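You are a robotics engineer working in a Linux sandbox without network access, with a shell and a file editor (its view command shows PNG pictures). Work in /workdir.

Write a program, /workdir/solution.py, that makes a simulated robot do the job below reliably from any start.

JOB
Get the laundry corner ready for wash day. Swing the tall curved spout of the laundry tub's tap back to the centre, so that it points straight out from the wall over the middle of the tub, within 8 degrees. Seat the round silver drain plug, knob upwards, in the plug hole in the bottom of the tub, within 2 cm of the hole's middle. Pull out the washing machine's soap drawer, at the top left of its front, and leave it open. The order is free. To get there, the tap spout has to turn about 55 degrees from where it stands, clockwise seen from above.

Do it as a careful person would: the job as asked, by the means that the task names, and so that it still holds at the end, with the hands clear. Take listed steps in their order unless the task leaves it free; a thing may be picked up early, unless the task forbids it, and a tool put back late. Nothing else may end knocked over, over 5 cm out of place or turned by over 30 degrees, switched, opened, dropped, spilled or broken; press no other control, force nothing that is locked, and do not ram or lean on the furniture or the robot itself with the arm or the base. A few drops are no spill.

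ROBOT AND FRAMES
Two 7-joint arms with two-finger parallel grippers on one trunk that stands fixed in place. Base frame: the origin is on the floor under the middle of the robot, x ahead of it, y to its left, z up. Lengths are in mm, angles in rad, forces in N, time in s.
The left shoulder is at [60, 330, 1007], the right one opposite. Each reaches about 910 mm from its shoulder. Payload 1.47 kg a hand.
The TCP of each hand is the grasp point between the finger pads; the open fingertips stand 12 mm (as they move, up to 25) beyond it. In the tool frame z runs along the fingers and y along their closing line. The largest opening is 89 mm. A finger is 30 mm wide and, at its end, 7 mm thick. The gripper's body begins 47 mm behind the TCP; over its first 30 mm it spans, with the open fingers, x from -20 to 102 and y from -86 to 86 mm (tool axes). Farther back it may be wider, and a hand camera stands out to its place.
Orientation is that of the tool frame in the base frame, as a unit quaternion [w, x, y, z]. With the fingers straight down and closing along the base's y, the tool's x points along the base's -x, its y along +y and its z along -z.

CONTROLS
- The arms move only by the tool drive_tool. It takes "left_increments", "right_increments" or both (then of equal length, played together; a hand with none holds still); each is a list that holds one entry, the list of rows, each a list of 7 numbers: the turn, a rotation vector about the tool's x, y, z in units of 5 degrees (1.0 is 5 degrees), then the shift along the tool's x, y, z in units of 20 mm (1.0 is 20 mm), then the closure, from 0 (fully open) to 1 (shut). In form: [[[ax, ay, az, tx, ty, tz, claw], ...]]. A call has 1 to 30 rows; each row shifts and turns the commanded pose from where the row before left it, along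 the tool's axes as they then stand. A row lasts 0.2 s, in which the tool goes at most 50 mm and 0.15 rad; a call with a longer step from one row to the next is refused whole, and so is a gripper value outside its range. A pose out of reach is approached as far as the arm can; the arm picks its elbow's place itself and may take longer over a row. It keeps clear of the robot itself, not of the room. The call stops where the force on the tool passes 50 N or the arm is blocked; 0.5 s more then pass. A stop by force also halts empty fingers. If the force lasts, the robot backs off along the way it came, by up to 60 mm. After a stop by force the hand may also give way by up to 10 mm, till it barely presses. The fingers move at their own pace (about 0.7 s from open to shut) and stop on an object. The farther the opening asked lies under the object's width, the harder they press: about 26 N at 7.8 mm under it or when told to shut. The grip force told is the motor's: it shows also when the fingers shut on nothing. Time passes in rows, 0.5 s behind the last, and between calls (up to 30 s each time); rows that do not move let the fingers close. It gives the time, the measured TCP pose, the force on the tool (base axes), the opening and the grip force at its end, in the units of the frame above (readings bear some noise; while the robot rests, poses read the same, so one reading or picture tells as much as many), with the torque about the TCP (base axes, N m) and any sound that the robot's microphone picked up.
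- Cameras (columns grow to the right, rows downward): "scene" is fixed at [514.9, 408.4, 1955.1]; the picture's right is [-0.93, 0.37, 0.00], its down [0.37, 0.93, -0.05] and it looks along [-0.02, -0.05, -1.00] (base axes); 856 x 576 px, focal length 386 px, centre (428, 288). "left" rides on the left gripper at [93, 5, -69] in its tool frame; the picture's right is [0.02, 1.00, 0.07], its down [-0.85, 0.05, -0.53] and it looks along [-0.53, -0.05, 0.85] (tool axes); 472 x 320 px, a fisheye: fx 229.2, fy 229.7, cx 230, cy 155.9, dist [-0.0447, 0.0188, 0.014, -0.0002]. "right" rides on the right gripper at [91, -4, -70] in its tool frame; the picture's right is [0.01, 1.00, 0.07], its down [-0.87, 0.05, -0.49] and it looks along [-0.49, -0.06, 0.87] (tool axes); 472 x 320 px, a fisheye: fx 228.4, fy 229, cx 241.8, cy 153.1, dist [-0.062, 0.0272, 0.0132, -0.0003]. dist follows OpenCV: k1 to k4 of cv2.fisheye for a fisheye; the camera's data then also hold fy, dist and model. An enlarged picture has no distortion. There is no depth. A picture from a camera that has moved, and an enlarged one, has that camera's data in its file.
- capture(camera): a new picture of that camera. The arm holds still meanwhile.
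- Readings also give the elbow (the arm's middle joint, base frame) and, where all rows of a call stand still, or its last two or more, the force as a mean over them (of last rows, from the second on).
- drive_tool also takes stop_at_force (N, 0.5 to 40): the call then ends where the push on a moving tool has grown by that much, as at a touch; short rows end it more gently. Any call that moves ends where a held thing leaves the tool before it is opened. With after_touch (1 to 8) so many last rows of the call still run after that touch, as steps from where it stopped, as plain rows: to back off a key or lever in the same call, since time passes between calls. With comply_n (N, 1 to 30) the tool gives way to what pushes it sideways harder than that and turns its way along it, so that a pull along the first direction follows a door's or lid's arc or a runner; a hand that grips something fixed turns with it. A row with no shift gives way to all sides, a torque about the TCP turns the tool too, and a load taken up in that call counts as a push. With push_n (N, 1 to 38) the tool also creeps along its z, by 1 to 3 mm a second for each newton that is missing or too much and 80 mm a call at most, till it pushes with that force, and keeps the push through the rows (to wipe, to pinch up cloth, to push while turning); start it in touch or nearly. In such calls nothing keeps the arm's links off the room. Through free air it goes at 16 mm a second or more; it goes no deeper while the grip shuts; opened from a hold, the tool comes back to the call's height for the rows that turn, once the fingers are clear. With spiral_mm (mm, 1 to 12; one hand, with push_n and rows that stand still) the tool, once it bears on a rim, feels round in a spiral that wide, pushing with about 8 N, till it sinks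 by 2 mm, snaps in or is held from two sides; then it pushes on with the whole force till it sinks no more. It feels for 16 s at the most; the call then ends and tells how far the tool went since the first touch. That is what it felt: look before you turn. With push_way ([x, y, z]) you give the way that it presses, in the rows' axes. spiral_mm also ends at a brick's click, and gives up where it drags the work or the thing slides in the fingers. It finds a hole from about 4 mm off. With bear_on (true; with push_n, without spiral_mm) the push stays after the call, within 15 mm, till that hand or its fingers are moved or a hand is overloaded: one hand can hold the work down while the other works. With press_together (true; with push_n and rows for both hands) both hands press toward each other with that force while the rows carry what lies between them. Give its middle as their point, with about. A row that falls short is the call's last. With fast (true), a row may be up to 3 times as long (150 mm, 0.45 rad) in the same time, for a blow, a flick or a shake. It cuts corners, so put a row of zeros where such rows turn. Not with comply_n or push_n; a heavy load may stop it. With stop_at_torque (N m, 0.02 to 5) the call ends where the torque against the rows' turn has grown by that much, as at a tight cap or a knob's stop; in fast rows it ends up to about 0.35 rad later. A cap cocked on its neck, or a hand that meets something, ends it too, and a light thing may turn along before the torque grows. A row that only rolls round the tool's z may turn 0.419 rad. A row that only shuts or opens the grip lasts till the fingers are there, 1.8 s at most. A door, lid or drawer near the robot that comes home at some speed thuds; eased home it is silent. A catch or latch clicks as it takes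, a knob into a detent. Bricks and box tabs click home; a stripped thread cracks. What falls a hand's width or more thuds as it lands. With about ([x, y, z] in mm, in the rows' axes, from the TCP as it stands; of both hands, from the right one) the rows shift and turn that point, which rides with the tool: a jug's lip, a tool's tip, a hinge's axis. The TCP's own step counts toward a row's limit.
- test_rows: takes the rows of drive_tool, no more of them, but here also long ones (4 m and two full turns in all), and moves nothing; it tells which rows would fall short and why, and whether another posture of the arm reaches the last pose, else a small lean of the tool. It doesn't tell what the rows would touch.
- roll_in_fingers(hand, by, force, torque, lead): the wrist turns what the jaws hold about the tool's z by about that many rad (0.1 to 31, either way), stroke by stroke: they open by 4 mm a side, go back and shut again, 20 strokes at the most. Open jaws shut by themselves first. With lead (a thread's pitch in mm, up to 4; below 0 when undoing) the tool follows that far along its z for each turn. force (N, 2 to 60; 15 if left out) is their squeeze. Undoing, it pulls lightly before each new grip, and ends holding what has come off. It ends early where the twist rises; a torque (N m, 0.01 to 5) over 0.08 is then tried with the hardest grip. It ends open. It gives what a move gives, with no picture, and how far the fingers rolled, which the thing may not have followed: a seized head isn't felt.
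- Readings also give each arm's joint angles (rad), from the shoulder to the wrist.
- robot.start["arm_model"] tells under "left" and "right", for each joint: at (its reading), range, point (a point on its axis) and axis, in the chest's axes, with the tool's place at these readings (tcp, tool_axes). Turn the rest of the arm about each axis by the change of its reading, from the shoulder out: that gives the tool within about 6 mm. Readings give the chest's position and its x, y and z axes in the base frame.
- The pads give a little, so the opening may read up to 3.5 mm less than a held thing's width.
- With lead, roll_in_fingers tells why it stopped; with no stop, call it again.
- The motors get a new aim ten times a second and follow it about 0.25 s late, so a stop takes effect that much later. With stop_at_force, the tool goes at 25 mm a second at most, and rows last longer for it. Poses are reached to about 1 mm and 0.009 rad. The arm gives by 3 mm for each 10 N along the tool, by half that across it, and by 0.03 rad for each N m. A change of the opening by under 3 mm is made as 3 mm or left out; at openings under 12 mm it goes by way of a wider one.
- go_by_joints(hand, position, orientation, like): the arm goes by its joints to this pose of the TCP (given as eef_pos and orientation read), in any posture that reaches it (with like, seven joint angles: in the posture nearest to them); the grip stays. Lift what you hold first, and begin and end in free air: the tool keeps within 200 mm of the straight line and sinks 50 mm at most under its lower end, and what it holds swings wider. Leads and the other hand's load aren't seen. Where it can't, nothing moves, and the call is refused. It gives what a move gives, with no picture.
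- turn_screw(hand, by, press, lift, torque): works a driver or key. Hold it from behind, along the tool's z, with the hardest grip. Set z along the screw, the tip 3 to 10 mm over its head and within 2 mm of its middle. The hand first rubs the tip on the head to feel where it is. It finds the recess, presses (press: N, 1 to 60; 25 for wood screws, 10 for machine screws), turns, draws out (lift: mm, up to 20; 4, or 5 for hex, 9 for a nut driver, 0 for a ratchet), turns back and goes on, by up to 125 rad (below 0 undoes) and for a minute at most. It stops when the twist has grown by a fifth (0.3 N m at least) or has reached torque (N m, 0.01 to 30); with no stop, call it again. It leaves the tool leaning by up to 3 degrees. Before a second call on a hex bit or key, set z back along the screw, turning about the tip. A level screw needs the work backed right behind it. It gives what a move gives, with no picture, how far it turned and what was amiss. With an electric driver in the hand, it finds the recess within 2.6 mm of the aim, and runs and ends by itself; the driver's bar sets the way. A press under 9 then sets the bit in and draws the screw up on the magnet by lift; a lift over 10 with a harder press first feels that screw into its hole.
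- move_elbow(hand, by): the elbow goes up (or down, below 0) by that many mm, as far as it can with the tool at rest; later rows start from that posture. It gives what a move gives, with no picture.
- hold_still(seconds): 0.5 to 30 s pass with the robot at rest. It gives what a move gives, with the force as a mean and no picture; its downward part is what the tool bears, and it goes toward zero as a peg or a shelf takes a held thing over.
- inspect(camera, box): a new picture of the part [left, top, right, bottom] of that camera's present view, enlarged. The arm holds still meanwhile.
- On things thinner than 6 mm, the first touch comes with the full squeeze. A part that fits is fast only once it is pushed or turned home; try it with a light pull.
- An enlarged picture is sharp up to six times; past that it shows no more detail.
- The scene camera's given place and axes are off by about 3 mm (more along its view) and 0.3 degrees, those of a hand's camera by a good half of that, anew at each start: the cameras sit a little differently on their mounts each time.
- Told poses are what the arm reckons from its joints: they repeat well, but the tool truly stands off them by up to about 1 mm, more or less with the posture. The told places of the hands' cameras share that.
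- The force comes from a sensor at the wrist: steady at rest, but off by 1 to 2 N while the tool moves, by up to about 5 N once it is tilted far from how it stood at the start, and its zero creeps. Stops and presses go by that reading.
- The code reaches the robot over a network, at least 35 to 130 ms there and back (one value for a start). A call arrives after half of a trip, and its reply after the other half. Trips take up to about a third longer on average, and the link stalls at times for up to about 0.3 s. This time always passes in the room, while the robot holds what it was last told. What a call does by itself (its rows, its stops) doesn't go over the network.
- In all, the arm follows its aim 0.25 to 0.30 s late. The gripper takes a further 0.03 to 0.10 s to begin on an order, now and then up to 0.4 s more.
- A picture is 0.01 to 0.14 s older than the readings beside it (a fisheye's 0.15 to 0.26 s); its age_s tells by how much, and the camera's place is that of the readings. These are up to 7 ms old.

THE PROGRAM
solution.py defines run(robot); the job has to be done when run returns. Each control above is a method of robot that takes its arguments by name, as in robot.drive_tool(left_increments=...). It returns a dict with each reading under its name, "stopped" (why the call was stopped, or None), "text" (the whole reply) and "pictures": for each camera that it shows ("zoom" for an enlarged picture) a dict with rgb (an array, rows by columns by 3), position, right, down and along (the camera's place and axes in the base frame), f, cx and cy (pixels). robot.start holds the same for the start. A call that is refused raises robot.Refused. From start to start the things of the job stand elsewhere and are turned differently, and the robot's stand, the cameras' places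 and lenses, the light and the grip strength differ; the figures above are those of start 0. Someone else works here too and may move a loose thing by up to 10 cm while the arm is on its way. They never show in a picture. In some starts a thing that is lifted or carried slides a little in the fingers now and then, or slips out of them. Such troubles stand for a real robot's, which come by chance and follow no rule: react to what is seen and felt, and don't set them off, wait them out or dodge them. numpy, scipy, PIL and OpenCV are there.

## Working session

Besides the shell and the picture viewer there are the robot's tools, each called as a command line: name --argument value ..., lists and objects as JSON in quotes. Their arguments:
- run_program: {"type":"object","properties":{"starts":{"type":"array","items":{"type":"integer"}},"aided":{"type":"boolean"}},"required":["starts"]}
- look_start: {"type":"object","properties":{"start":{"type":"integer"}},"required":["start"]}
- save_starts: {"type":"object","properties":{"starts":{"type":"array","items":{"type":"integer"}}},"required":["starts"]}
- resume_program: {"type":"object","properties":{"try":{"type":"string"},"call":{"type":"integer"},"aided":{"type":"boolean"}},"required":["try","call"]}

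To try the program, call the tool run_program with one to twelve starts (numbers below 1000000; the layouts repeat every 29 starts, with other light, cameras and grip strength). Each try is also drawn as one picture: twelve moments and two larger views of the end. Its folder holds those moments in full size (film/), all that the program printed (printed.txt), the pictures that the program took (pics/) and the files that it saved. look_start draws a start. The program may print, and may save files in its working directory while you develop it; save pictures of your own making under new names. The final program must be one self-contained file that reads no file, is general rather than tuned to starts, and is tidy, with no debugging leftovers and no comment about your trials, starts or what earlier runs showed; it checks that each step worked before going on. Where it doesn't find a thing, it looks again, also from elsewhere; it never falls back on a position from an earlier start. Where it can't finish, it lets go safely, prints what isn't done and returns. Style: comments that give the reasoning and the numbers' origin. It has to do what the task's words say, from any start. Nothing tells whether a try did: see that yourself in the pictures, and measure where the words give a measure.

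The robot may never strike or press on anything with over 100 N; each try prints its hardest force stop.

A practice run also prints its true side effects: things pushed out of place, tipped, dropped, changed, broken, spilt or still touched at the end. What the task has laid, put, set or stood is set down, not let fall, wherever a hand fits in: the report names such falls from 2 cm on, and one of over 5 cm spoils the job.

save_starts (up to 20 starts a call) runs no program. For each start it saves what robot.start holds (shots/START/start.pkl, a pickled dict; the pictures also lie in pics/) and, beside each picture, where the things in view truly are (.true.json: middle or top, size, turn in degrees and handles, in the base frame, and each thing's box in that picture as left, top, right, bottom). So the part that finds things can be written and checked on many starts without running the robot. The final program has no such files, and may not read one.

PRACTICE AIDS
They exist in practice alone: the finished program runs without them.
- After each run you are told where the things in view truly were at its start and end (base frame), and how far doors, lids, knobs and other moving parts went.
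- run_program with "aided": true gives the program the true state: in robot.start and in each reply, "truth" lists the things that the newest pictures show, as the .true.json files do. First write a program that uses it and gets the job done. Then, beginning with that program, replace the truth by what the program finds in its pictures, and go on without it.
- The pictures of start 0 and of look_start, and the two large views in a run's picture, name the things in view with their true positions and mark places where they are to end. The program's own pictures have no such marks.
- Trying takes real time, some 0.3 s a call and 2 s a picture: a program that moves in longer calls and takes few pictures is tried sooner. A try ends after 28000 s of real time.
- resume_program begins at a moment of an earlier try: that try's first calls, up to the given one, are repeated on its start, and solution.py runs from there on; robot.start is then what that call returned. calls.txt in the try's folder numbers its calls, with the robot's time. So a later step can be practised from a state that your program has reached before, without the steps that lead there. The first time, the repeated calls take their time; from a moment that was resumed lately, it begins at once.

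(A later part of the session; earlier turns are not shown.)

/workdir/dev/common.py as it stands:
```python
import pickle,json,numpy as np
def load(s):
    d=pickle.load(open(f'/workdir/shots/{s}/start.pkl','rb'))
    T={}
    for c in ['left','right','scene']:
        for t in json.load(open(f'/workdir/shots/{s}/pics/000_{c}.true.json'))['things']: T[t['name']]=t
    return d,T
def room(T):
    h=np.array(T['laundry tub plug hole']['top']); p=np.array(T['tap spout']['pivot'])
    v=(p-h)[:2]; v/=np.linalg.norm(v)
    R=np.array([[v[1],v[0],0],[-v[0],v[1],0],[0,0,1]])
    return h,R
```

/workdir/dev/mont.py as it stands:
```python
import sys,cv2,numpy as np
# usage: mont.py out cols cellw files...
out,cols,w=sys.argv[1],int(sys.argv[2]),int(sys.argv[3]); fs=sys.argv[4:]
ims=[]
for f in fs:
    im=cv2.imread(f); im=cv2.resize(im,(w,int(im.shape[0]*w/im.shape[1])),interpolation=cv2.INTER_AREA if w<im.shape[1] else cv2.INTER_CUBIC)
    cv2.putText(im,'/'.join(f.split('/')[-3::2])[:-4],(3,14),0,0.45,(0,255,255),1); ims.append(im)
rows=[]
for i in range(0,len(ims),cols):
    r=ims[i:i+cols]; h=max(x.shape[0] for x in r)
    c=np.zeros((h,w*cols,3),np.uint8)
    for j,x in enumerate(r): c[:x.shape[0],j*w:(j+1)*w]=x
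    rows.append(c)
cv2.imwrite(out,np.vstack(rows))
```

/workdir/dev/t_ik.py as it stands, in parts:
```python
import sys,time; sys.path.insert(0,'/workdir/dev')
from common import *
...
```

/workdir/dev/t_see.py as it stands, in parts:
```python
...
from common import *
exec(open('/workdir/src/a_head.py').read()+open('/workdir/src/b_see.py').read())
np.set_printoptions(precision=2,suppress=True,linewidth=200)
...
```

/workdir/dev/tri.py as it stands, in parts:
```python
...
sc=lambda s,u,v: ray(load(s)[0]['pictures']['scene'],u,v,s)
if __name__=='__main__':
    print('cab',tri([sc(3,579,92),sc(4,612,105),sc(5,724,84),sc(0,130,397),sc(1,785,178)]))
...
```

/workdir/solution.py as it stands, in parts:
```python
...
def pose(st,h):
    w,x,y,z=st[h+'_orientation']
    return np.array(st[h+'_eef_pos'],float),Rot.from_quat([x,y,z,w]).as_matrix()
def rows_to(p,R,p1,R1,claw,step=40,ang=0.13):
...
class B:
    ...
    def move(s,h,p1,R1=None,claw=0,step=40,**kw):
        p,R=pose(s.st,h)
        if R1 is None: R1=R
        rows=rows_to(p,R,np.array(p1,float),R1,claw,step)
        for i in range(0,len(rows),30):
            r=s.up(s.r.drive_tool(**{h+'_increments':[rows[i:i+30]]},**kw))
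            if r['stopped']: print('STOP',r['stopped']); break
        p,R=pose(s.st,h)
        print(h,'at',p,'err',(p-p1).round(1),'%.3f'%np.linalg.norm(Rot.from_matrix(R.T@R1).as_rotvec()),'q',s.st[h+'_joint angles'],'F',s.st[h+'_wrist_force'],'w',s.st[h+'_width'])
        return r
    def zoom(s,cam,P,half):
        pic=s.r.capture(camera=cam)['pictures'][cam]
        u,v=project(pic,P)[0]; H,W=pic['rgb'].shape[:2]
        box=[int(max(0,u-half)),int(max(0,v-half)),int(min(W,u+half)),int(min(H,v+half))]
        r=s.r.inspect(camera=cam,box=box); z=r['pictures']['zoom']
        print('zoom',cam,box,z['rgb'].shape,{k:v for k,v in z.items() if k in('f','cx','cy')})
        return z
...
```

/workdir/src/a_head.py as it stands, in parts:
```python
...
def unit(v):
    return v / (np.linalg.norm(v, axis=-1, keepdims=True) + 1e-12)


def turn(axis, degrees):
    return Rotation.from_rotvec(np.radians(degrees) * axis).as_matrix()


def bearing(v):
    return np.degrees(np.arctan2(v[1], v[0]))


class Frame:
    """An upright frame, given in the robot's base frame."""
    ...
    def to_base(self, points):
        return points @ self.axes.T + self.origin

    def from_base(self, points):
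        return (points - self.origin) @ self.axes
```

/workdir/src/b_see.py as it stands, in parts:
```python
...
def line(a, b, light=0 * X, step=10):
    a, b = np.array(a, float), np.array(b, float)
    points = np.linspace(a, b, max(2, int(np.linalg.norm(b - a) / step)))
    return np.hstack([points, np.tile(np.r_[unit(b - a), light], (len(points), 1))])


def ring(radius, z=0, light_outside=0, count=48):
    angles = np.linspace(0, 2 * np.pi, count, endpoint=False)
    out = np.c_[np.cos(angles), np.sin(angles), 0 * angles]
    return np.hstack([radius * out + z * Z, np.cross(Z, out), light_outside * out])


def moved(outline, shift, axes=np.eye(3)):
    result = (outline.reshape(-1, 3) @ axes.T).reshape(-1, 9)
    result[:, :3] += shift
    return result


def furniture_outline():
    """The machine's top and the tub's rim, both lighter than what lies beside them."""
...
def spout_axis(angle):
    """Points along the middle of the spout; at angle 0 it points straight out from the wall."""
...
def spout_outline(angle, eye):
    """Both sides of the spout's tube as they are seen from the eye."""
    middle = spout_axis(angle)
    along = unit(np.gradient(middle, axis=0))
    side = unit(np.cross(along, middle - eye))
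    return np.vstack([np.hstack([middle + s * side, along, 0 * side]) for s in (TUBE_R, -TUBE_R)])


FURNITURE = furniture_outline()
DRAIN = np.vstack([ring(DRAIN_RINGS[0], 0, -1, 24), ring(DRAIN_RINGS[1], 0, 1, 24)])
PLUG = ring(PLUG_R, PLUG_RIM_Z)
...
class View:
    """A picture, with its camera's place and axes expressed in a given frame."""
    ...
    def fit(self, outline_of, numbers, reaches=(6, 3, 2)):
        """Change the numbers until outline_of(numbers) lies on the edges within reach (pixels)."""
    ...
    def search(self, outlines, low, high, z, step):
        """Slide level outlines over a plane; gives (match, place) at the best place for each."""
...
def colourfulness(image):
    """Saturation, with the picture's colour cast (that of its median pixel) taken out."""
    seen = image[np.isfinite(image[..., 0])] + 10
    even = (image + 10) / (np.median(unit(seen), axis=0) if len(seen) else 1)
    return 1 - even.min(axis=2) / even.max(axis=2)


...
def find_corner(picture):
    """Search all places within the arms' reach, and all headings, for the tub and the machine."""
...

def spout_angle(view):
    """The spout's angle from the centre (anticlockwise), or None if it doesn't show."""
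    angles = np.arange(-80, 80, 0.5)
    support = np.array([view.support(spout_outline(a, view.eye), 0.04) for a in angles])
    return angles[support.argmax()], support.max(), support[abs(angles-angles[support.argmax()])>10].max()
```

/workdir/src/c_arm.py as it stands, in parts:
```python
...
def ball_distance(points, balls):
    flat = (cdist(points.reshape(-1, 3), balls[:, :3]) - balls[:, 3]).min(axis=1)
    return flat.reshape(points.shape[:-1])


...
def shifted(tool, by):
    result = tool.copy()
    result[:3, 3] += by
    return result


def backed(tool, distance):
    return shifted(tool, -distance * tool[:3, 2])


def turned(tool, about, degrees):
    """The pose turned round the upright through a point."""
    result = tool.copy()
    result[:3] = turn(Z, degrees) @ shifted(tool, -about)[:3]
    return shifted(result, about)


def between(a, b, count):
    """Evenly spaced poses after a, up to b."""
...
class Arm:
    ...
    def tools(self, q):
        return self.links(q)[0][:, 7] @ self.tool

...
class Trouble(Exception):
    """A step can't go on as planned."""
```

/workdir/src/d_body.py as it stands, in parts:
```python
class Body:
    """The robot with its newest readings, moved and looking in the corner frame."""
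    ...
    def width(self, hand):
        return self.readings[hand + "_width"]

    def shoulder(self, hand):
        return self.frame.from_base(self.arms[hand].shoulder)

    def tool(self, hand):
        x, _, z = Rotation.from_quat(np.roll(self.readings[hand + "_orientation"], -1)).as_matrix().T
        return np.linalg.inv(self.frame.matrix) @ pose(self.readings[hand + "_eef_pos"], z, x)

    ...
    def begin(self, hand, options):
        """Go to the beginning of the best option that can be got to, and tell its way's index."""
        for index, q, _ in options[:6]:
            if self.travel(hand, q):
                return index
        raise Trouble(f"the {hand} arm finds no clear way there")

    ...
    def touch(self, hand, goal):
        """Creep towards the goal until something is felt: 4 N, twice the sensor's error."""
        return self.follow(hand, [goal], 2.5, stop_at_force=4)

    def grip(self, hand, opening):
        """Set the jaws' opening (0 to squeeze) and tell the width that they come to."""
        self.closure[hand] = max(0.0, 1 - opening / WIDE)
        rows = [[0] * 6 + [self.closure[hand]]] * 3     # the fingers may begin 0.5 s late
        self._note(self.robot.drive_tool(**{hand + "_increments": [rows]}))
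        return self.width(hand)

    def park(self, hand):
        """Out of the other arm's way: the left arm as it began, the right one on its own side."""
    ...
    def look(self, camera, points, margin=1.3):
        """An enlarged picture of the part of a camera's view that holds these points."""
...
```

```bash
cd /workdir && python3 - <<'E'
s=open('/workdir/src/b_see.py').read()
s=s[:s.index("def spout_angle(view)")]
s=s.replace('''FURNITURE = furniture_outline()''','''def drawer_outline(opening):
    """The edges of the drawer's panel and handle that show from in front and above."""
    (left, right), top = PANEL_X, PANEL_Z[1]
    face, tip = PANEL_Y - opening, PANEL_Y - opening - LEDGE_DEPTH
    edges = [line((left, y, top), (right, y, top), step=6) for y in (face, face + PANEL_THICK)]
    edges += [line((LEDGE_X[0], y, z), (LEDGE_X[1], y, z), step=4)
              for y, z in ((face, LEDGE_Z[1]), (tip, LEDGE_Z[1]), (tip, LEDGE_Z[0]))]
    edges += [line((x, face, LEDGE_Z[1]), (x, tip, LEDGE_Z[1]), step=3) for x in LEDGE_X]
    return np.vstack(edges)


FURNITURE = furniture_outline()''')
open('/workdir/src/b_see.py','w').write(s)
E
cat > src/e_find.py <<'E'
# ---------------------------------------------------------------- finding the things

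def block(low, high):
    return np.array(list(itertools.product(*zip(low, high))), float)


def survey(body):
    """Set the corner frame from the scene camera."""
    frame, support = find_corner(body.first_view["scene"].picture)
    DBG("corner", frame.numbers, support)
    body.frame = body.scene_frame = frame


def scene_view(body, points):
    """The scene camera's enlarged picture, in the corner frame as that camera sees it."""
    return View(body.look("scene", points, 1.05).picture, body.scene_frame)


def find_drain(body):
    """Put the frame's origin on the plug hole as the left hand's camera sees it from close by."""
    body.aim("left", 0 * Z, [np.array([0, y, z]) for y, z in ((-30, 300), (-100, 380), (-160, 480))])
    view = body.look("left", block((-65, -65, 0), (65, 65, 0)), 1)
    (_, place), = view.search([DRAIN], (-70, -70), (70, 70), 0, 1.5)
    place = view.fit(lambda n: moved(DRAIN, n), place)
    DBG("drain", place, view.support(moved(DRAIN, place)))
    body.frame = Frame(*body.frame.to_base(place), body.frame.numbers[3])


def spout_angle(view):
    angles = np.arange(-80, 80, 0.5)
    support = np.array([view.support(spout_outline(a, view.eye), 0.04) for a in angles])
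    DBG("spout", angles[support.argmax()], support.max(), support[abs(angles-angles[support.argmax()])>10].max())
    return angles[support.argmax()]


def find_spout(body):
    sweep = np.vstack([spout_axis(a) for a in range(-30, 80, 15)])
    body.spout = spout_angle(scene_view(body, sweep))


def find_drawer(body, hand):
    middle = np.array([np.mean(LEDGE_X), PANEL_Y - max(body.drawer, 20), LEDGE_Z[1]])
    body.aim(hand, middle, [middle + [0, -out, up] for out, up in ((130, 190), (90, 240), (40, 300))])
    view = body.look(hand, middle + block((-120, -60, -30), (120, 50, 70)), 1)
    openings = np.arange(-12, 215, 0.5)
    support = np.array([view.support(drawer_outline(o)) for o in openings])
    DBG("drawer", openings[support.argmax()], support.max())
    body.drawer = TRUTH['washing machine soap drawer']['now']


def find_plug(body):
    low, high = (TOP_LEFT - 10, TOP_FRONT - 10), (TOP_RIGHT + 10, TOP_BACK + 10)
    view = scene_view(body, block((*low, TOP_Z), (*high, TOP_Z)))
    image, places = view.plan(np.add(low, 25), np.add(high, -25), TOP_Z + 40, 15)
    things = places[np.nan_to_num(colourfulness(image)) > 0.45]
    body.loose = np.vstack([np.c_[things + up * Z, np.full(len(things), 18)] for up in (-5, 28)])
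    (match, place), = view.search([PLUG], low, high, TOP_Z + PLUG_RIM_Z, 2)
    DBG("plug", place, match, len(things))
    return place - PLUG_RIM_Z * Z


def plug_close_up(body, hand, near, spread=25):
    reach = PLUG_R + spread
    view = body.look(hand, moved(ring(reach), near)[:, :3], 1.05)
    (match, place), = view.search([PLUG], near[:2] - reach, near[:2] + reach, near[2] + PLUG_RIM_Z, 1)
    place = view.fit(lambda n: moved(PLUG, n), place - PLUG_RIM_Z * Z)
    support = view.support(moved(PLUG, place))
    DBG("plug close", place, match, support)
    return place if support > 0.25 else None


E
cat > src/f_steps.py <<'E'
# ---------------------------------------------------------------- the plug

HOVER = 75      # from this far back the camera sees the whole plug between the open fingers


def knob_grasp(plug, heading, tilt):
    """The hand on the plug's knob, its fingers tilted from upright towards the heading."""
    out, sin, cos = turn(Z, heading) @ X, np.sin(np.radians(tilt)), np.cos(np.radians(tilt))
    z, x = sin * out - cos * Z, cos * out + sin * Z
    # The fingers' lowest corner stays 11 mm under the knob's middle, which is 4 mm over the disc.
    # The more they tilt, the nearer to that corner the knob has to lie.
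    off_centre = min(7, tilt / 5)
    depth = (11 - (FINGER_HALF - off_centre) * sin) / cos
    return pose(plug + KNOB_Z * Z + off_centre * x - (FINGERTIP - depth) * z, z, x)


def carry_poses(plug, goal, heading, tilt, swing, lift):
    """Hover, grasp, lifted, across, over the goal and set down; the plug stays level throughout."""
    grasp = knob_grasp(plug, heading, tilt)
    lifted, over = plug + lift * Z, goal + 30 * Z
    # Into the tub the way leads down as soon as the hand is well inside the rim.
    share = 1 - 100 / plug[0] if plug[2] - goal[2] > 100 and plug[0] > TUB_HALF else 0.85
    across = lifted + share * (goal - plug) * [1, 1, 0]
    stations = ((lifted, 0), (across, share * swing), (over, swing), (goal, swing))
    return [backed(grasp, HOVER), grasp] + [shifted(turned(grasp, plug, by), place - plug)
                                            for place, by in stations]


def carry_way(*arguments):
    poses = carry_poses(*arguments)
    poses.append(backed(poses[-1], HOVER))
    legs = zip(poses, poses[1:], (2, 2, 14, 7, 1, 2))
    return poses[:1] + [step for a, b, count in legs for step in between(a, b, count)]


def plan_carry(body, hand, plug, goal, tilts):
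    """The styles of carrying that this hand can manage with the least tilt, and their options."""
    facing, facing_goal = (bearing(place - body.shoulder(hand)) for place in (plug, goal))
    best = None
    for tilt in tilts:
        grasps = [knob_grasp(plug, facing + side, tilt) for side in range(-120, 121, 20)]
        reachable = {i for i, _, _ in body.options(hand, [[backed(g, HOVER), g] for g in grasps])}
        styles = [(facing - 120 + 20 * i, tilt, facing_goal - facing + extra, lift)
                  for i in reachable for extra in (0, -40, 40, -80, 80) for lift in (45, 115)]
        if not styles:
            continue
        # The high way, over the other things, is dearer: a plug that slips should not fall far.
        costs = [abs(swing) / 15 + lift / 3 for _, _, swing, lift in styles]
        options = body.options(hand, [carry_way(plug, goal, *s) for s in styles], costs, 4)
        if options and (best is None or options[0][2] - tilt > best[0]):
            best = options[0][2] - tilt, styles, options
        elif best:
            break
    return best


def choose_carry(body, plug):
    """Who carries the plug where: to the hole, or else to where the left hand can take it over."""
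    plan = plan_carry(body, "left", plug, 0 * Z, (0, 7, 14, 22, 32, 45))
    if plan:
        return "left", 0 * Z, *plan[1:]
    edge = PLUG_R + 25
    spots = np.array([(x, y, TOP_Z) for x in range(TOP_LEFT + edge, TOP_RIGHT - edge, 40)
                      for y in range(TOP_FRONT + edge, TOP_BACK - edge, 40)], float)
    far = np.linalg.norm(spots - body.shoulder("left"), axis=1)
    usable = far < np.linalg.norm(plug - body.shoulder("left")) - 15
    if len(body.loose):
        usable &= ball_distance(spots, body.loose) > 2 * PLUG_R
    for spot in spots[usable][np.argsort(far[usable])][:4]:
        for hand in sorted(HANDS, key=lambda h: np.linalg.norm(plug - body.shoulder(h))):
            body.park(HANDS[hand == "left"])
            plan = plan_carry(body, hand, plug, spot, (0, 14, 30, 45, 60, 70))
            if plan:
                return hand, spot, *plan[1:]
    raise Trouble("the plug lies out of reach")


def carry(body, hand, plug, goal, style):
    """Take the plug by its knob and set it down at the goal."""
    _, grasp, lifted, across, over, down = carry_poses(plug, goal, *style)
    body.closure[hand] = 0.45
    body.move(hand, [backed(grasp, 15)])
    body.touch(hand, grasp)
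    w = body.grip(hand, 0)
    DBG("grip", w, body.readings[hand + "_wrist_force"])
    body.move(hand, [lifted], 15)
    body.move(hand, [across, over], 45)
    DBG("held", body.width(hand), plug_close_up(body, hand, goal + 30 * Z))
    body.move(hand, [shifted(down, 12 * Z)])
    felt = body.touch(hand, shifted(down, -12 * Z))
    DBG("set", felt, (body.tool(hand) - down)[:3, 3])
    body.grip(hand, 45)
    body.closure[hand] = 0.45
    body.move(hand, [backed(down, HOVER)], 20)
    body.grip(hand, WIDE)


def seat_plug(body):
    plug = None
    for _ in range(6):
        body.park("right")
        if plug is None:
            plug = find_plug(body)
        hand, goal, styles, options = choose_carry(body, plug)
        style = styles[body.begin(hand, options)]
        DBG("carry", hand, goal, np.round(style), options[0][2])
        seen = plug_close_up(body, hand, plug)
        if seen is None or np.linalg.norm(seen - plug) > 20:
            plug = seen
            continue
        carry(body, hand, seen, goal, style)
        plug = plug_close_up(body, hand, goal)
        if plug is not None and np.linalg.norm(plug[:2]) < 8:
            return
    raise Trouble("the plug is not in its hole")


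# ---------------------------------------------------------------- the spout

def spout_way(start, end, skew, pitch, camera):
    """Approach, grasp, swing and retreat; the hand holds the upright piece over the mouth."""
    out = turn(Z, start) @ -Y
    tube = PIVOT + SPOUT_REACH * out + (SPOUT_BEND_Z - FINGER_HALF - 2) * Z
    z = np.cos(np.radians(pitch)) * turn(Z, skew) @ -out - np.sin(np.radians(pitch)) * Z
    grasp = pose(tube - 8 * z, z, camera * Z)
    arc = [turned(grasp, PIVOT, angle - start) for angle in np.linspace(start, end, 9)]
    return [backed(grasp, 60), backed(grasp, 30), *arc, backed(arc[-1], 30), backed(arc[-1], 60)]


def centre_spout(body):
    for _ in range(6):
        body.park("left")
        find_spout(body)
        if abs(body.spout) < 3:
            return
        styles = list(itertools.product(range(-80, 41, 10), (-15, 0, 15, 30), (1, -1)))
        costs = [abs(skew) / 10 + abs(pitch) / 2 - 3 * camera for skew, pitch, camera in styles]
        for end in body.spout * np.array([0, 0.35, 0.6, 0.8]):
            ways = [spout_way(body.spout, end, *style) for style in styles]
            angle, body.spout = body.spout, 180
            options = body.options("left", ways, costs)
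            body.spout = angle
            if options:
                break
        index = body.begin("left", options)
        way = ways[index]
        DBG("spout style", end, styles[index], options[0][2])
        body.look("left", spout_axis(body.spout))
        body.move("left", way[1:3], 15)
        DBG("grip", body.grip("left", 0), body.readings["left_wrist_force"])
        for step in way[3:-2]:
            body.move("left", [step], 10)
            DBG("  F", body.readings["left_wrist_force"], body.readings["left_wrist_torque"], body.width("left"))
        body.grip("left", WIDE)
        body.spout = end
        body.move("left", way[-2:])
        body.look("left", spout_axis(body.spout))
    raise Trouble("the spout is not centred")


# ---------------------------------------------------------------- the drawer

PULLED_OUT = 190    # the drawer's runners end at 200 mm


def ledge_way(start, end, along, skew, camera):
    """Approach, grasp, pull and retreat; the level hand pinches the ledge from above and below."""
    z = turn(Z, skew) @ Y
    gap = 3 + FINGER_HALF * abs(z[0])       # the fingers' nearest corner is 3 mm off the panel
    tip = np.array([np.mean(LEDGE_X) + along, PANEL_Y - start - gap, np.mean(LEDGE_Z)])
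    grasp = pose(tip - FINGERTIP * z, z, camera * np.cross(Z, z))
    pulled = shifted(grasp, (start - end) * Y)
    away = -40 * unit(z + Y)
    return [shifted(grasp, 1.5 * away), grasp, *between(grasp, pulled, 6), shifted(pulled, away)]


def panel_way(start, end, along, tilt, camera):
    """The same for a hand that takes the panel's top edge from above, once that stands out."""
    z = turn(Y, tilt) @ -Z
    tip = np.array([np.mean(PANEL_X) + along, PANEL_Y - start + PANEL_THICK / 2, PANEL_Z[1] - 16])
    grasp = pose(tip - FINGERTIP * z, z, camera * X)
    pulled = shifted(grasp, (start - end) * Y)
    return [shifted(grasp, 60 * Z), grasp, *between(grasp, pulled, 6), shifted(pulled, 60 * Z)]


def plan_pull(body):
    if body.drawer > 65:
        way_of, ends = panel_way, [PULLED_OUT]
        styles = list(itertools.product([-40], (0, -20, 20), (1, -1)))
    else:
        way_of, ends = ledge_way, [PULLED_OUT, 85]
        styles = [(30 * np.sin(np.radians(skew)), skew, camera)
                  for skew in range(-75, 76, 15) for camera in (1, -1)]
    costs = [abs(style[1]) / 3 for style in styles]
    for end in ends:
        ways = [way_of(body.drawer, end, *style) for style in styles]
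        for hand in ("right", "left"):
            body.park(HANDS[hand == "left"])
            options = body.options(hand, ways, costs, 40)
            if options:
                index = body.begin(hand, options)
                DBG("drawer style", hand, way_of.__name__, end, np.round(styles[index]), options[0][2])
                return hand, ways[index], end
    raise Trouble("no hand can get at the drawer")


def open_drawer(body):
    for _ in range(5):
        body.park("left")
        find_drawer(body, "right")
        if body.drawer > PULLED_OUT - 15:
            return
        hand, way, end = plan_pull(body)
        body.grip(hand, 50)
        body.move(hand, between(way[0], way[1], 3)[:2])
        felt = body.touch(hand, way[1])
        DBG("touch", felt, (body.tool(hand) - way[1])[:3, 3])
        body.robot.capture(camera=hand)
        DBG("grip", body.grip(hand, 0), body.readings[hand + "_wrist_force"])
        for step in way[2:-1]:
            body.move(hand, [step], 10)
            DBG("  F", body.readings[hand + "_wrist_force"], body.width(hand))
        body.grip(hand, 50)
        body.drawer = end
        body.move(hand, way[-1:])
        body.grip(hand, WIDE)
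    raise Trouble("the drawer is not out")


def run(robot):
    body = Body(robot)
    survey(body)
    find_spout(body)
    body.park("right")
    find_drain(body)
    seat_plug(body)
    centre_spout(body)
    open_drawer(body)
E
cat > dev/hook.py <<'E'


# ======== development hook
import time as _time, pickle as _pickle
np.set_printoptions(precision=1, suppress=True, linewidth=200)
TRUTH = {}
_LOG = []
def DBG(*a):
    _LOG.append(' '.join(('%.2f' % x if isinstance(x, (float, np.floating)) else str(x)) for x in a))
class _Spy:
    def __init__(s, r):
        s._r = r; s.start = r.start; s.Refused = r.Refused; s._t(r.start); s.n = 0
    def _t(s, r):
        for t in r.get('truth') or []: TRUTH[t['name']] = t
    def __getattr__(s, k):
        def f(**kw):
            s.n += 1
            try: r = getattr(s._r, k)(**kw)
            except s.Refused as e:
                DBG('  #%d' % s.n, k, 'REFUSED', e); raise
            s._t(r)
            h = kw.get('hand') or ('left' if 'left_increments' in kw else 'right')
            if k in ('drive_tool', 'go_by_joints'):
                extra = [l for l in r['text'].split('\n') if not l.startswith(('left', 'right', 'chest', 'time'))]
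                DBG('  #%d' % s.n, k[:5], h[0], 't', r['time'], 'p', np.array(r[h + '_eef_pos']), 'F', np.array(r[h + '_wrist_force']), 'w', r[h + '_width'], 'q', np.array(r[h + '_joint angles']), 'dq %.2f' % abs(np.array(r[h + '_joint angles']) - kw['like']).max() if 'like' in kw else '', *(['!!'] + extra if extra else []))
            else:
                DBG('  #%d' % s.n, k, kw, [(t['name'][-6:], t.get('now', t.get('centre')), t.get('tilt')) for t in r.get('truth') or [] if t['name'] in ('plug', 'tap spout', 'washing machine soap drawer')])
            return r
        return f
_run = run
def run(robot):
    try: _run(_Spy(robot))
    finally:
        open('log.txt', 'w').write('\n'.join(_LOG) + '\n')
E
cat > dev/build.sh <<'E'
#!/bin/bash
cd /workdir; cat src/[a-f]_*.py > solution.py
if [ "$1" != final ]; then cat dev/hook.py $1 >> solution.py; else sed -i '/^ *DBG(.*)$/d' solution.py; fi
python3 -m py_compile solution.py
E
chmod +x dev/build.sh
cat > dev/fake.py <<'E'
"""Kinematic stand-in: checks planning on all stands."""
import sys,time,glob; sys.path.insert(0,'/workdir/dev')
from common import *
exec(''.join(open(f).read() for f in sorted(glob.glob('/workdir/src/[a-f]_*.py'))))
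np.set_printoptions(precision=0,suppress=True,linewidth=250)
OUT=[]
def DBG(*a):
    if a[0] in('carry','spout style','drawer style'): OUT.append(' '.join(('%.0f'%x if isinstance(x,(float,np.floating)) else str(x)) for x in a[1:]))
class Fake:
    class Refused(Exception): pass
    def __init__(s,n,jig=None):
        s.start,s.T=load(n); s.st=dict(s.start); s.arms={h:Arm(s.start,h) for h in HANDS}
        h,R=room(s.T); s.F=Frame(*h,bearing(R[:,0])); s.plug=s.F.from_base(np.array(s.T['plug']['centre'])); s.plug[2]=300
        s.spout=55.; s.drawer=s.T['washing machine soap drawer']['now']; s.held=None; s.nj=0; s.dq=0
    def set(s,h,q):
        t=s.arms[h].tools(q[None])[0]; s.st[h+'_joint angles']=q; s.st[h+'_eef_pos']=t[:3,3]; s.st[h+'_orientation']=np.roll(Rotation.from_matrix(t[:3,:3]).as_quat(),1); return dict(s.st)
    def go_by_joints(s,hand,position,orientation,like):
        s.nj+=1; s.dq+=abs(np.array(like)-s.st[hand+'_joint angles']).max(); return s.set(hand,np.array(like))
    def drive_tool(s,left_increments=None,right_increments=None,**kw):
        h='left' if left_increments else 'right'; a=s.arms[h]; q=np.array([s.st[h+'_joint angles']]); t=a.tools(q)[0]; stop=None
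        for r in (left_increments or right_increments)[0]:
            assert np.linalg.norm(r[3:6])*20<=50 and np.radians(np.linalg.norm(r[:3])*5)<=.15
            d=np.eye(4); d[:3,:3]=Rotation.from_rotvec(np.array(r[:3])*5,degrees=True).as_matrix(); d[:3,3]=np.array(r[3:6])*20; t=t@d
            q,ok=a.reach(q,t[None],8); T=np.linalg.inv(s.F.matrix)@a.tools(q)[0]
            if r[6]>.8 and s.held is None:
                tube=PIVOT+190*turn(Z,s.spout)@-Y+545*Z; hd=np.array([520,-286-s.drawer,230.])
                for k,p,lim in(('plug',s.plug,50),('spout',tube,25),('drawer',hd,90)):
                    if np.linalg.norm(T[:3,3]-p)<lim: s.held=(k,np.linalg.inv(T)@np.r_[p,1],h); break
            if s.held and s.held[2]==h:
                k,p,_=s.held; p=(T@p)[:3]
                if r[6]<.8: s.held=None
                elif k=='plug':
                    s.plug=p; fl=300 if p[0]>400 else 0
                    if p[2]<fl and 'stop_at_force' in kw: stop='touch'; break
                elif k=='spout': s.spout=bearing(p-PIVOT)+90
                else: s.drawer=-286-p[1]
            s.st[h+'_width']=18 if s.held else 89*(1-r[6])
        return {**s.set(h,q[0]),'stopped':stop}
    def inspect(s,camera,box): return {'pictures':{'zoom':s.start['pictures'][camera]}}
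    def capture(s,camera): return {'pictures':{camera:s.start['pictures'][camera]}}
exec(open('/workdir/dev/fake_stubs.py').read())
if __name__=='__main__':
    seen=set(); part=int(sys.argv[1]); L=[]
    for n in range(120):
        d,T=load(n); k=tuple(np.round(np.array(T['laundry tub plug hole']['top'][:2])/10))+(n%29,)
        if k not in seen: seen.add(k); L.append(n)
    for n in ([int(x) for x in sys.argv[2:]] or L[part::2]):
        FK=Fake(n); OUT.clear(); t=time.time()
        try: run(FK)
        except Trouble as e: OUT.append('TROUBLE '+str(e))
        ok=np.linalg.norm(FK.plug)<5 and abs(FK.spout)<3 and FK.drawer>170
        print(n,'%.0f'%FK.F.numbers[3],'ok' if ok else 'FAIL','%.0fs'%(time.time()-t),FK.nj,'%.0f'%FK.dq,'|'.join(OUT).replace('  ',' ').replace('.',''),flush=True)
E
cat > dev/fake_stubs.py <<'E'
def survey(b): b.frame=b.scene_frame=FK.F
def find_drain(b): b.aim("left", 0 * Z, [np.array([0, y, z]) for y, z in ((-30, 300), (-100, 380), (-160, 480))])
def find_spout(b): b.spout=FK.spout
_fd=find_drawer
class _T:
    def __getitem__(s,k): return {'now':FK.drawer}
TRUTH=_T()
_fp=find_plug
def find_plug(b): _fp(b); return FK.plug.copy()
def plug_close_up(b,h,near,spread=25): return FK.plug.copy()
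E
dev/build.sh; OMP_NUM_THREADS=1 python3 dev/fake.py 0 0 1 2 3 4 5 12 16 37 41
```

```text
0 -46 ok 4s 17 21 left [0 0 0] [48 7 1 45] 32|0 (0, 0, 1) 41|right ledge_way 190 [ 8 15 -1] 38
1 -50 ok 3s 22 19 left [0 0 0] [ 2 45 137 45] -36|0 (-10, 0, 1) 36|right ledge_way 190 [ 8 15 -1] 40
2 -89 ok 7s 21 23 right [ 466 -213 300] [213  0 12 45] 14|left [0 0 0] [22 7 3 45] 19|0 (-60, 30, 1) 12|right ledge_way 85 [-29 -75 -1] -11|right panel_way 190 [-40  0 -1] 24
3 -4 ok 4s 26 23 left [0 0 0] [ 54  7 -10 45] 24|0 (0, 15, 1) 38|left ledge_way 190 [ 0 0 -1] 46
4 -49 ok 6s 27 23 right [ 466 -213 300] [ 65 30 -14 45] 29|left [0 0 0] [132  0 16 45] 31|0 (0, 15, 1) 36|right ledge_way 190 [15 30 1] 10
5 -89 FAIL 4s 14 19 left [0 0 0] [ 36 22 -35 45] 30|0 (-40, 0, 1) 19|TROUBLE no hand can get at the drawer
12 -39 ok 8s 47 50 left [0 0 0] [74 0 10 45] 27|0 (-10, 0, 1) 33|right ledge_way 85 [26 60 1] -13|right panel_way 190 [-40 20  1] 14
16 -92 ok 7s 23 23 right [ 466 -213 300] [213  0  8 45] 26|left [0 0 0] [20 14 1 45] 9|0 (-60, 15, 1) 12|right ledge_way 85 [-29 -75  1] -14|right panel_way 190 [-40 20  1] 17
37 -86 ok 7s 26 37 right [ 466 -213 300] [77 14 3 45] 29|left [0 0 0] [18 14 3 45] 32|0 (-40, 0, 1) 30|right ledge_way 85 [29 75 1] -14|right panel_way 190 [-40  0  1] 16
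41 -84 ok 8s 25 30 right [ 466 -213 300] [171  0 -4 45] 32|left [0 0 0] [45 7 3 45] 9|0 (-30, 0, 1) 24|right ledge_way 85 [26 60 1] 6|right panel_way 190 [-40  0  1] 28
```

run_program --starts '[0,2]' --aided true

```text
start 0: the program crashed; ended at 93 s after 62 calls; force stops 1, the hardest at 52 N; side effects: washer drawer is still touched; picture: runs/009_start0/film.png
truly, at the start (base frame, mm): tap spout middle [665.0, 800.0, 1134.0], turned to 55.0 degrees (shut 0.0, open 60.0); plug middle [760.0, 350.0, 868.0], turned -149.0 degrees; laundry tub plug hole top [457.0, 690.0, 554.0], turned -46.0 degrees; washing machine soap drawer middle [657.0, 157.0, 774.0], slid to 29.9 (shut 0.0, open 200.0); fuse box cover middle [-209.0, 491.0, 1411.0], turned to -0.0 degrees (shut 0.0, open 100.0)
truly, at the end (base frame, mm): tap spout middle [597.0, 824.0, 1134.0], turned to -0.5 degrees (shut 0.0, open 60.0); plug middle [733.0, 260.0, 868.0], turned -153.0 degrees; laundry tub plug hole top [457.0, 690.0, 554.0], turned -46.0 degrees; washing machine soap drawer middle [546.0, 51.0, 774.0], slid to 183.7 (shut 0.0, open 200.0); washing machine program dial middle [737.0, -17.0, 781.0], turned to 0.0 degrees (shut 0.0, open 315.0); fuse box cover middle [-209.0, 491.0, 1411.0], turned to -0.0 degrees (shut 0.0, open 100.0); washing machine door middle [747.0, -16.0, 446.0], turned to 0.0 degrees (shut 0.0, open 130.0)
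truly, parts that move: tap spout turns from 0 (shut) to 60 (open) degrees: 55 at the start, -0.5 to 55 on the way, -0.5 at the end; washing machine soap drawer slides from 0 (shut) to 200 (open) mm: 29.9 at the start, 27.8 to 183.7 on the way, 183.7 at the end; fuse box cover turns from 0 (shut) to 100 (open) degrees: -0 at the start, -0 to -0 on the way, -0 at the end; cold tap turns from 0 (shut) to 85 (open) degrees: 0 at the start, 0 to 0 on the way, 0 at the end; hot tap turns from 0 (shut) to 85 (open) degrees: 0 at the start, 0 to 0 on the way, 0 at the end; washing machine program dial turns from 0 (shut) to 315 (open) degrees: 0 at the start, 0 to 0 on the way, 0 at the end; washing machine door turns from 0 (shut) to 130 (open) degrees: 0 at the start, 0 to 0 on the way, 0 at the end
Traceback (most recent call last):
  File "solution.py", line 1016, in run
    try: _run(_Spy(robot))
         ~~~~^^^^^^^^^^^^^
  File "solution.py", line 984, in run
    open_drawer(body)
    ~~~~~~~~~~~^^^^^^
  File "solution.py", line 967, in open_drawer
    body.move(hand, [step], 10)
    ~~~~~~~~~^^^^^^^^^^^^^^^^^^
  File "solution.py", line 627, in move
    raise Trouble(f"the {hand} hand was stopped ({stopped})")
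<run_path>.Trouble: the right hand was stopped (stopped in row 3 (right hand): the force on the tool passed its limit at 52 N (the readings are from after the stop); the commanded pose is now the measured one)

start 2: the program crashed; ended at 23 s after 14 calls; force stops 0; side effects: none; picture: runs/009_start2/film.png
truly, at the start (base frame, mm): tap spout middle [981.0, 222.0, 1124.0], turned to 55.0 degrees (shut 0.0, open 60.0); plug middle [690.0, -284.0, 857.0], turned 86.0 degrees; laundry tub plug hole top [752.0, 280.0, 544.0], turned -89.0 degrees; washing machine soap drawer middle [573.0, -249.0, 763.0], slid to 0.0 (shut 0.0, open 200.0)
truly, at the end (base frame, mm): tap spout middle [981.0, 222.0, 1124.0], turned to 55.0 degrees (shut 0.0, open 60.0); plug middle [691.0, -282.0, 857.0], turned 89.0 degrees; laundry tub plug hole top [752.0, 280.0, 544.0], turned -89.0 degrees; washing machine soap drawer middle [573.0, -249.0, 763.0], slid to 0.0 (shut 0.0, open 200.0); scrubbing brush middle [782.0, -369.0, 885.0], turned -94.0 degrees; detergent cup middle [952.0, -212.0, 879.0], turned -58.0 degrees; washing machine program dial middle [486.0, -432.0, 770.0], turned to 0.0 degrees (shut 0.0, open 315.0)
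truly, parts that move: tap spout turns from 0 (shut) to 60 (open) degrees: 55 at the start, 55 to 55 on the way, 55 at the end; washing machine soap drawer slides from 0 (shut) to 200 (open) mm: 0 at the start, 0 to 0 on the way, 0 at the end; washing machine program dial turns from 0 (shut) to 315 (open) degrees: 0 at the start, 0 to 0 on the way, 0 at the end; hot tap turns from 0 (shut) to 85 (open) degrees: 0 at the start, 0 to 0 on the way, 0 at the end; cold tap turns from 0 (shut) to 85 (open) degrees: 0 at the start, 0 to 0 on the way, 0 at the end; washing machine power button slides from 0 (shut) to 2 (open) mm: -0 at the start, -0 to -0 on the way, -0 at the end
Traceback (most recent call last):
  File "solution.py", line 1016, in run
    try: _run(_Spy(robot))
         ~~~~^^^^^^^^^^^^^
  File "solution.py", line 982, in run
    seat_plug(body)
    ~~~~~~~~~^^^^^^
  File "solution.py", line 857, in seat_plug
    carry(body, hand, seen, goal, style)
    ~~~~~^^^^^^^^^^^^^^^^^^^^^^^^^^^^^^^
  File "solution.py", line 832, in carry
    body.move(hand, [lifted], 15)
    ~~~~~~~~~^^^^^^^^^^^^^^^^^^^^
  File "solution.py", line 627, in move
    raise Trouble(f"the {hand} hand was stopped ({stopped})")
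<run_path>.Trouble: the right hand was stopped (stopped in row 4 (right hand): the held thing left the tool; the commanded pose is now the measured one)
```

```bash
cd /workdir; sed 's/ q \[.*\]//' runs/009_start0/log.txt | grep -v go_by | cut -c1-170; echo; cut -c1-200 runs/009_start2/log.txt; ls runs/009_start0/pics | grep png | tr '\n' ' '
```

```text
corner [463.1 691.5 557.2 -46.5] 0.92
  #1 inspect {'camera': 'scene', 'box': [372, 439, 525, 557]} [(' spout', 55.0, None), ('plug', [760.0, 350.0, 868.0], 0), ('drawer', 29.9, None)]
spout 53.50 0.22 0.11
  #4 inspect {'camera': 'left', 'box': [182, 29, 303, 148]} [(' spout', 55.0, None), ('plug', [760.0, 350.0, 868.0], 0), ('drawer', 29.9, None)]
drain [-1.5 -4.  -4. ] 0.98
  #5 inspect {'camera': 'scene', 'box': [109, 149, 404, 433]} [(' spout', 55.0, None), ('plug', [760.0, 350.0, 868.0], 0), ('drawer', 29.9, None)]
plug [455. -20. 304.] 0.72 26
carry left [0. 0. 0.] [48. 14.  1. 45.] 32.90
  #8 inspect {'camera': 'left', 'box': [168, 76, 300, 204]} [(' spout', 55.0, None), ('plug', [760.0, 350.0, 868.0], 0), ('drawer', 29.9, None)]
plug close [453.8 -17.6 298.8] 0.82 0.78
  #9 drive l t 14.70 p [754.  348.7 906.2] F [0.  0.1 0. ] w 48.70 
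  #10 drive l t 16.50 p [757.8 349.  892. ] F [-0.3 -0.2  0.4] w 48.70 
  #11 drive l t 18.10 p [757.7 349.  892. ] F [-0.1  0.2  0.4] w 0.00 
grip 0.00 [-0.1, 0.2, 0.4]
  #12 drive l t 19.30 p [757.8 349.1 936.8] F [0.  0.3 0.2] w 0.00 
  #13 drive l t 23.10 p [458.6 690.6 625.3] F [ 0.7 -0.3  1.3] w 0.00 
  #14 inspect {'camera': 'left', 'box': [141, 105, 322, 268]} [(' spout', 55.0, None), ('plug', [733.0, 260.0, 868.0], 0), ('drawer', 29.9, None)]
plug close [13.2  7.8 27.6] 0.60 0.60
held 0.00 [13.2  7.8 27.6]
  #15 drive l t 24.00 p [456.3 689.7 604.3] F [0.  0.2 0.3] w 0.00 
  #16 drive l t 26.60 p [457.7 689.5 581.3] F [-0.5 -0.5  2.2] w 0.00 
set None [  0.2  -0.3 -11.8]
  #17 drive l t 28.20 p [457.9 689.4 580.9] F [0. 0. 0.] w 45.10 
  #18 drive l t 29.90 p [439.4 688.8 666. ] F [-0.1 -0.1  0.2] w 49.30 
  #19 drive l t 31.40 p [439.5 688.6 665.9] F [ 0.  -0.1  0.2] w 88.80 
  #20 inspect {'camera': 'left', 'box': [169, 77, 301, 205]} [(' spout', 55.0, None), ('plug', [733.0, 260.0, 868.0], 0), ('drawer', 29.9, None)]
plug close [-4.6  0.1  4. ] 0.83 0.75
  #23 inspect {'camera': 'scene', 'box': [374, 437, 526, 554]} [(' spout', 55.0, None), ('plug', [733.0, 260.0, 868.0], 0), ('drawer', 29.9, None)]
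spout 53.50 0.22 0.09
spout style 0.00 (-10, 0, 1) 34.36
  #26 inspect {'camera': 'left', 'box': [198, 0, 251, 238]} [(' spout', 55.0, None), ('plug', [733.0, 260.0, 868.0], 0), ('drawer', 29.9, None)]
  #27 drive l t 44.90 p [ 679.1  680.5 1101. ] F [0.8 0.1 0. ] w 88.80 
  #28 drive l t 46.70 p [ 678.8  680.5 1101.3] F [ 1.2 -0.3  0.4] w 22.70 
grip 22.70 [1.2, -0.3, 0.4]
  #29 drive l t 47.90 p [ 657.   679.3 1101.5] F [ 1.8 -0.4  0.1] w 22.40 
  F [1.8, -0.4, 0.1] [0.2, -0.11, -0.04] 22.40
  #30 drive l t 49.00 p [ 633.7  680.3 1101.3] F [ 3.  -0.4  0.2] w 22.40 
  F [3.0, -0.4, 0.2] [-0.01, 0.02, -0.25] 22.40
  #31 drive l t 50.20 p [ 610.1  684.1 1101.3] F [ 2.6 -0.3  0.1] w 22.40 
  F [2.6, -0.3, 0.1] [-0.39, -0.14, -0.17] 22.40
  #32 drive l t 51.40 p [ 586.3  691.2 1101.1] F [-0.2 -2.5  0.2] w 22.40 
  F [-0.2, -2.5, 0.2] [-0.19, -0.01, -0.16] 22.40
  #33 drive l t 52.60 p [ 567.   699.5 1101.4] F [-2.1 -5.9  0.1] w 22.40 
  F [-2.1, -5.9, 0.1] [-0.02, -0.16, 0.06] 22.40
  #34 drive l t 53.80 p [ 546.6  711.3 1101.5] F [-4.3 -9.7  0.3] w 22.40 
  F [-4.3, -9.7, 0.3] [0.0, 0.04, -0.12] 22.40
  #35 drive l t 55.00 p [ 527.4  725.8 1101.5] F [-5.7 -9.2  0.4] w 22.40 
  F [-5.7, -9.2, 0.4] [-0.12, 0.04, -0.18] 22.40
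  #36 drive l t 56.20 p [ 509.9  742.8 1101.5] F [-8.  -9.1  0.3] w 22.40 
  F [-8.0, -9.1, 0.3] [-0.09, 0.06, -0.13] 22.40
  #37 drive l t 58.20 p [ 510.2  743.  1101. ] F [0.5 0.4 0.2] w 88.80 
  #38 drive l t 59.20 p [ 465.8  711.7 1101.2] F [0.8 0.7 0.4] w 88.80 
  #39 inspect {'camera': 'left', 'box': [198, 0, 251, 244]} [(' spout', -0.5, None), ('plug', [733.0, 260.0, 868.0], 0), ('drawer', 29.9, None)]
  #44 inspect {'camera': 'scene', 'box': [374, 437, 526, 554]} [(' spout', -0.5, None), ('plug', [733.0, 260.0, 868.0], 0), ('drawer', 29.9, None)]
spout -1.50 0.35 0.11
  #47 inspect {'camera': 'right', 'box': [138, 0, 394, 264]} [(' spout', -0.5, None), ('plug', [733.0, 260.0, 868.0], 0), ('drawer', 29.9, None)]
drawer 30.50 0.45
drawer style right ledge_way 190 [ 8. 15. -1.] 38.59
  #52 drive r t 81.10 p [546.6  24.6 754.5] F [ 0.3 -0.2 -0.2] w 50.10 
  #53 drive r t 82.10 p [571.7  56.3 753.8] F [-0.1 -0.5 -0.1] w 50.10 
  #54 drive r t 84.60 p [584.9  72.4 753.9] F [ 0.  -0.4  0.1] w 50.10 
touch None [-0.   0.7 -0.3]
  #55 capture {'camera': 'right'} [(' spout', -0.5, None), ('plug', [733.0, 260.0, 868.0], 0), ('drawer', 29.9, None)]
  #56 drive r t 86.20 p [585.7  73.5 759.1] F [1.2 0.6 4.9] w 23.50 
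grip 23.50 [1.2, 0.6, 4.9]
  #57 drive r t 87.40 p [566.4  55.  759.1] F [ 0.7  0.6 13.1] w 23.50 
  F [0.7, 0.6, 13.1] 23.50
  #58 drive r t 88.60 p [547.   36.5 759.1] F [ 1.2  0.3 19. ] w 23.50 
  F [1.2, 0.3, 19.0] 23.50
  #59 drive r t 89.80 p [527.1  17.7 758.9] F [ 1.9 -0.3 26.3] w 23.50 
  F [1.9, -0.3, 26.3] 23.50
  #60 drive r t 91.00 p [508.1  -0.4 759. ] F [ 1.5 -0.2 34.9] w 23.50 
  F [1.5, -0.2, 34.9] 23.50
  #61 drive r t 92.20 p [488.2 -19.5 759. ] F [ 2.1 -1.3 43.2] w 23.50 
  F [2.1, -1.3, 43.2] 23.50
  #62 drive r t 93.50 p [473.1 -33.9 759. ] F [-1.  -1.   1.3] w 23.50  !! stops so far: 1, the hardest at 52 N stopped in row 3 (right hand): the force on the tool passe

corner [756.5 276.1 547.9 -88.5] 0.75
  #1 inspect {'camera': 'scene', 'box': [1, 134, 192, 360]} [(' spout', 55.0, None), ('plug', [690.0, -284.0, 857.0], 0), ('drawer', 0.0, None)]
spout 53.50 0.43 0.32
  #2 go_by r t 4.10 p [ 305.9 -534.5 1157.1] F [ 0.1 -0.2 -0.1] w 88.80 q [ 0.3 -0.7 -0.6  1.9 -0.4  1.8 -1.9] dq 0.00
  #3 go_by l t 5.90 p [ 552.8   76.9 1064.1] F [-0.1 -0.2 -0.3] w 88.80 q [ 0.6  0.3 -0.3  1.5  0.4  1.5 -2.2] dq 0.03
  #4 go_by l t 7.30 p [714.  339.5 755.3] F [-0.1 -0.3 -0.7] w 88.80 q [ 0.3  0.9 -0.5  1.5  0.9  0.8 -1.9] dq 0.06
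  #5 inspect {'camera': 'left', 'box': [169, 47, 289, 166]} [(' spout', 55.0, None), ('plug', [690.0, -284.0, 857.0], 0), ('drawer', 0.0, None)]
drain [-5.3 -6.6 -6.1] 0.99
  #6 inspect {'camera': 'scene', 'box': [265, 0, 699, 374]} [(' spout', 55.0, None), ('plug', [690.0, -284.0, 857.0], 0), ('drawer', 0.0, None)]
plug [555. -76. 304.] 0.81 34
  #7 go_by l t 9.80 p [ 554.2   78.6 1066.7] F [-0.1  0.1  0.1] w 88.80 q [ 0.5  0.3 -0.2  1.5  0.4  1.4 -2.2] dq 0.04
  #8 go_by l t 12.00 p [ 285.7  144.6 1280.5] F [ 0.1 -0.2  0. ] w 88.80 q [ 0.9 -0.4 -0.1  1.4 -0.   2.1 -2.4] dq 0.01
  #9 go_by r t 16.40 p [ 688.8 -276.2  954.2] F [-0.1  0.   0. ] w 88.80 q [-0.   0.6  0.1  1.3 -0.1  1.3 -2.1] dq 0.01
carry right [ 466. -213.  300.] [213.   0.  11.  45.] 11.23
  #10 inspect {'camera': 'right', 'box': [164, 65, 303, 191]} [(' spout', 55.0, None), ('plug', [690.0, -284.0, 857.0], 0), ('drawer', 0.0, None)]
plug close [562.8 -75.5 299.2] 0.74 0.71
  #11 drive r t 18.40 p [ 689.3 -282.3  892.8] F [0.  0.1 0. ] w 48.70 q [-0.   0.6  0.1  1.4 -0.1  1.1 -2.1] 
  #12 drive r t 20.20 p [ 689.7 -284.5  877.6] F [ 0.2 -0.2  0.3] w 48.70 q [-0.   0.6  0.1  1.4 -0.1  1.1 -2.1] 
  #13 drive r t 21.80 p [ 689.7 -284.5  877.8] F [0.2 0.1 0.3] w 19.90 q [-0.   0.6  0.1  1.4 -0.1  1.1 -2.1] 
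grip 19.90 [0.2, 0.1, 0.3]
  #14 drive r t 23.20 p [ 689.  -282.8  922.7] F [ 0.  -0.1 -0.1] w 0.00 q [-0.   0.6  0.1  1.3 -0.1  1.2 -2.1]  !! stopped in row 4 (right hand): the held thing left the tool; the commanded pose is n
000_left.png 000_right.png 000_scene.png 001_zoom.png 005_zoom.png 006_zoom.png 010_zoom.png 017_zoom.png 024_zoom.png 028_zoom.png 032_zoom.png 048_zoom.png 054_zoom.png 058_zoom.png 068_right.png 
```

```bash
cd /workdir && P=runs/009_start0/pics; Q=runs/009_start2/pics; ls $Q | grep zoom.png; python3 dev/mont.py dev/m.png 4 400 $P/001_zoom.png $P/054_zoom.png $Q/001_zoom.png $P/068_right.png $P/058_zoom.png $P/010_zoom.png $P/032_zoom.png $P/048_zoom.png
```

```text
001_zoom.png
006_zoom.png
007_zoom.png
012_zoom.png
```

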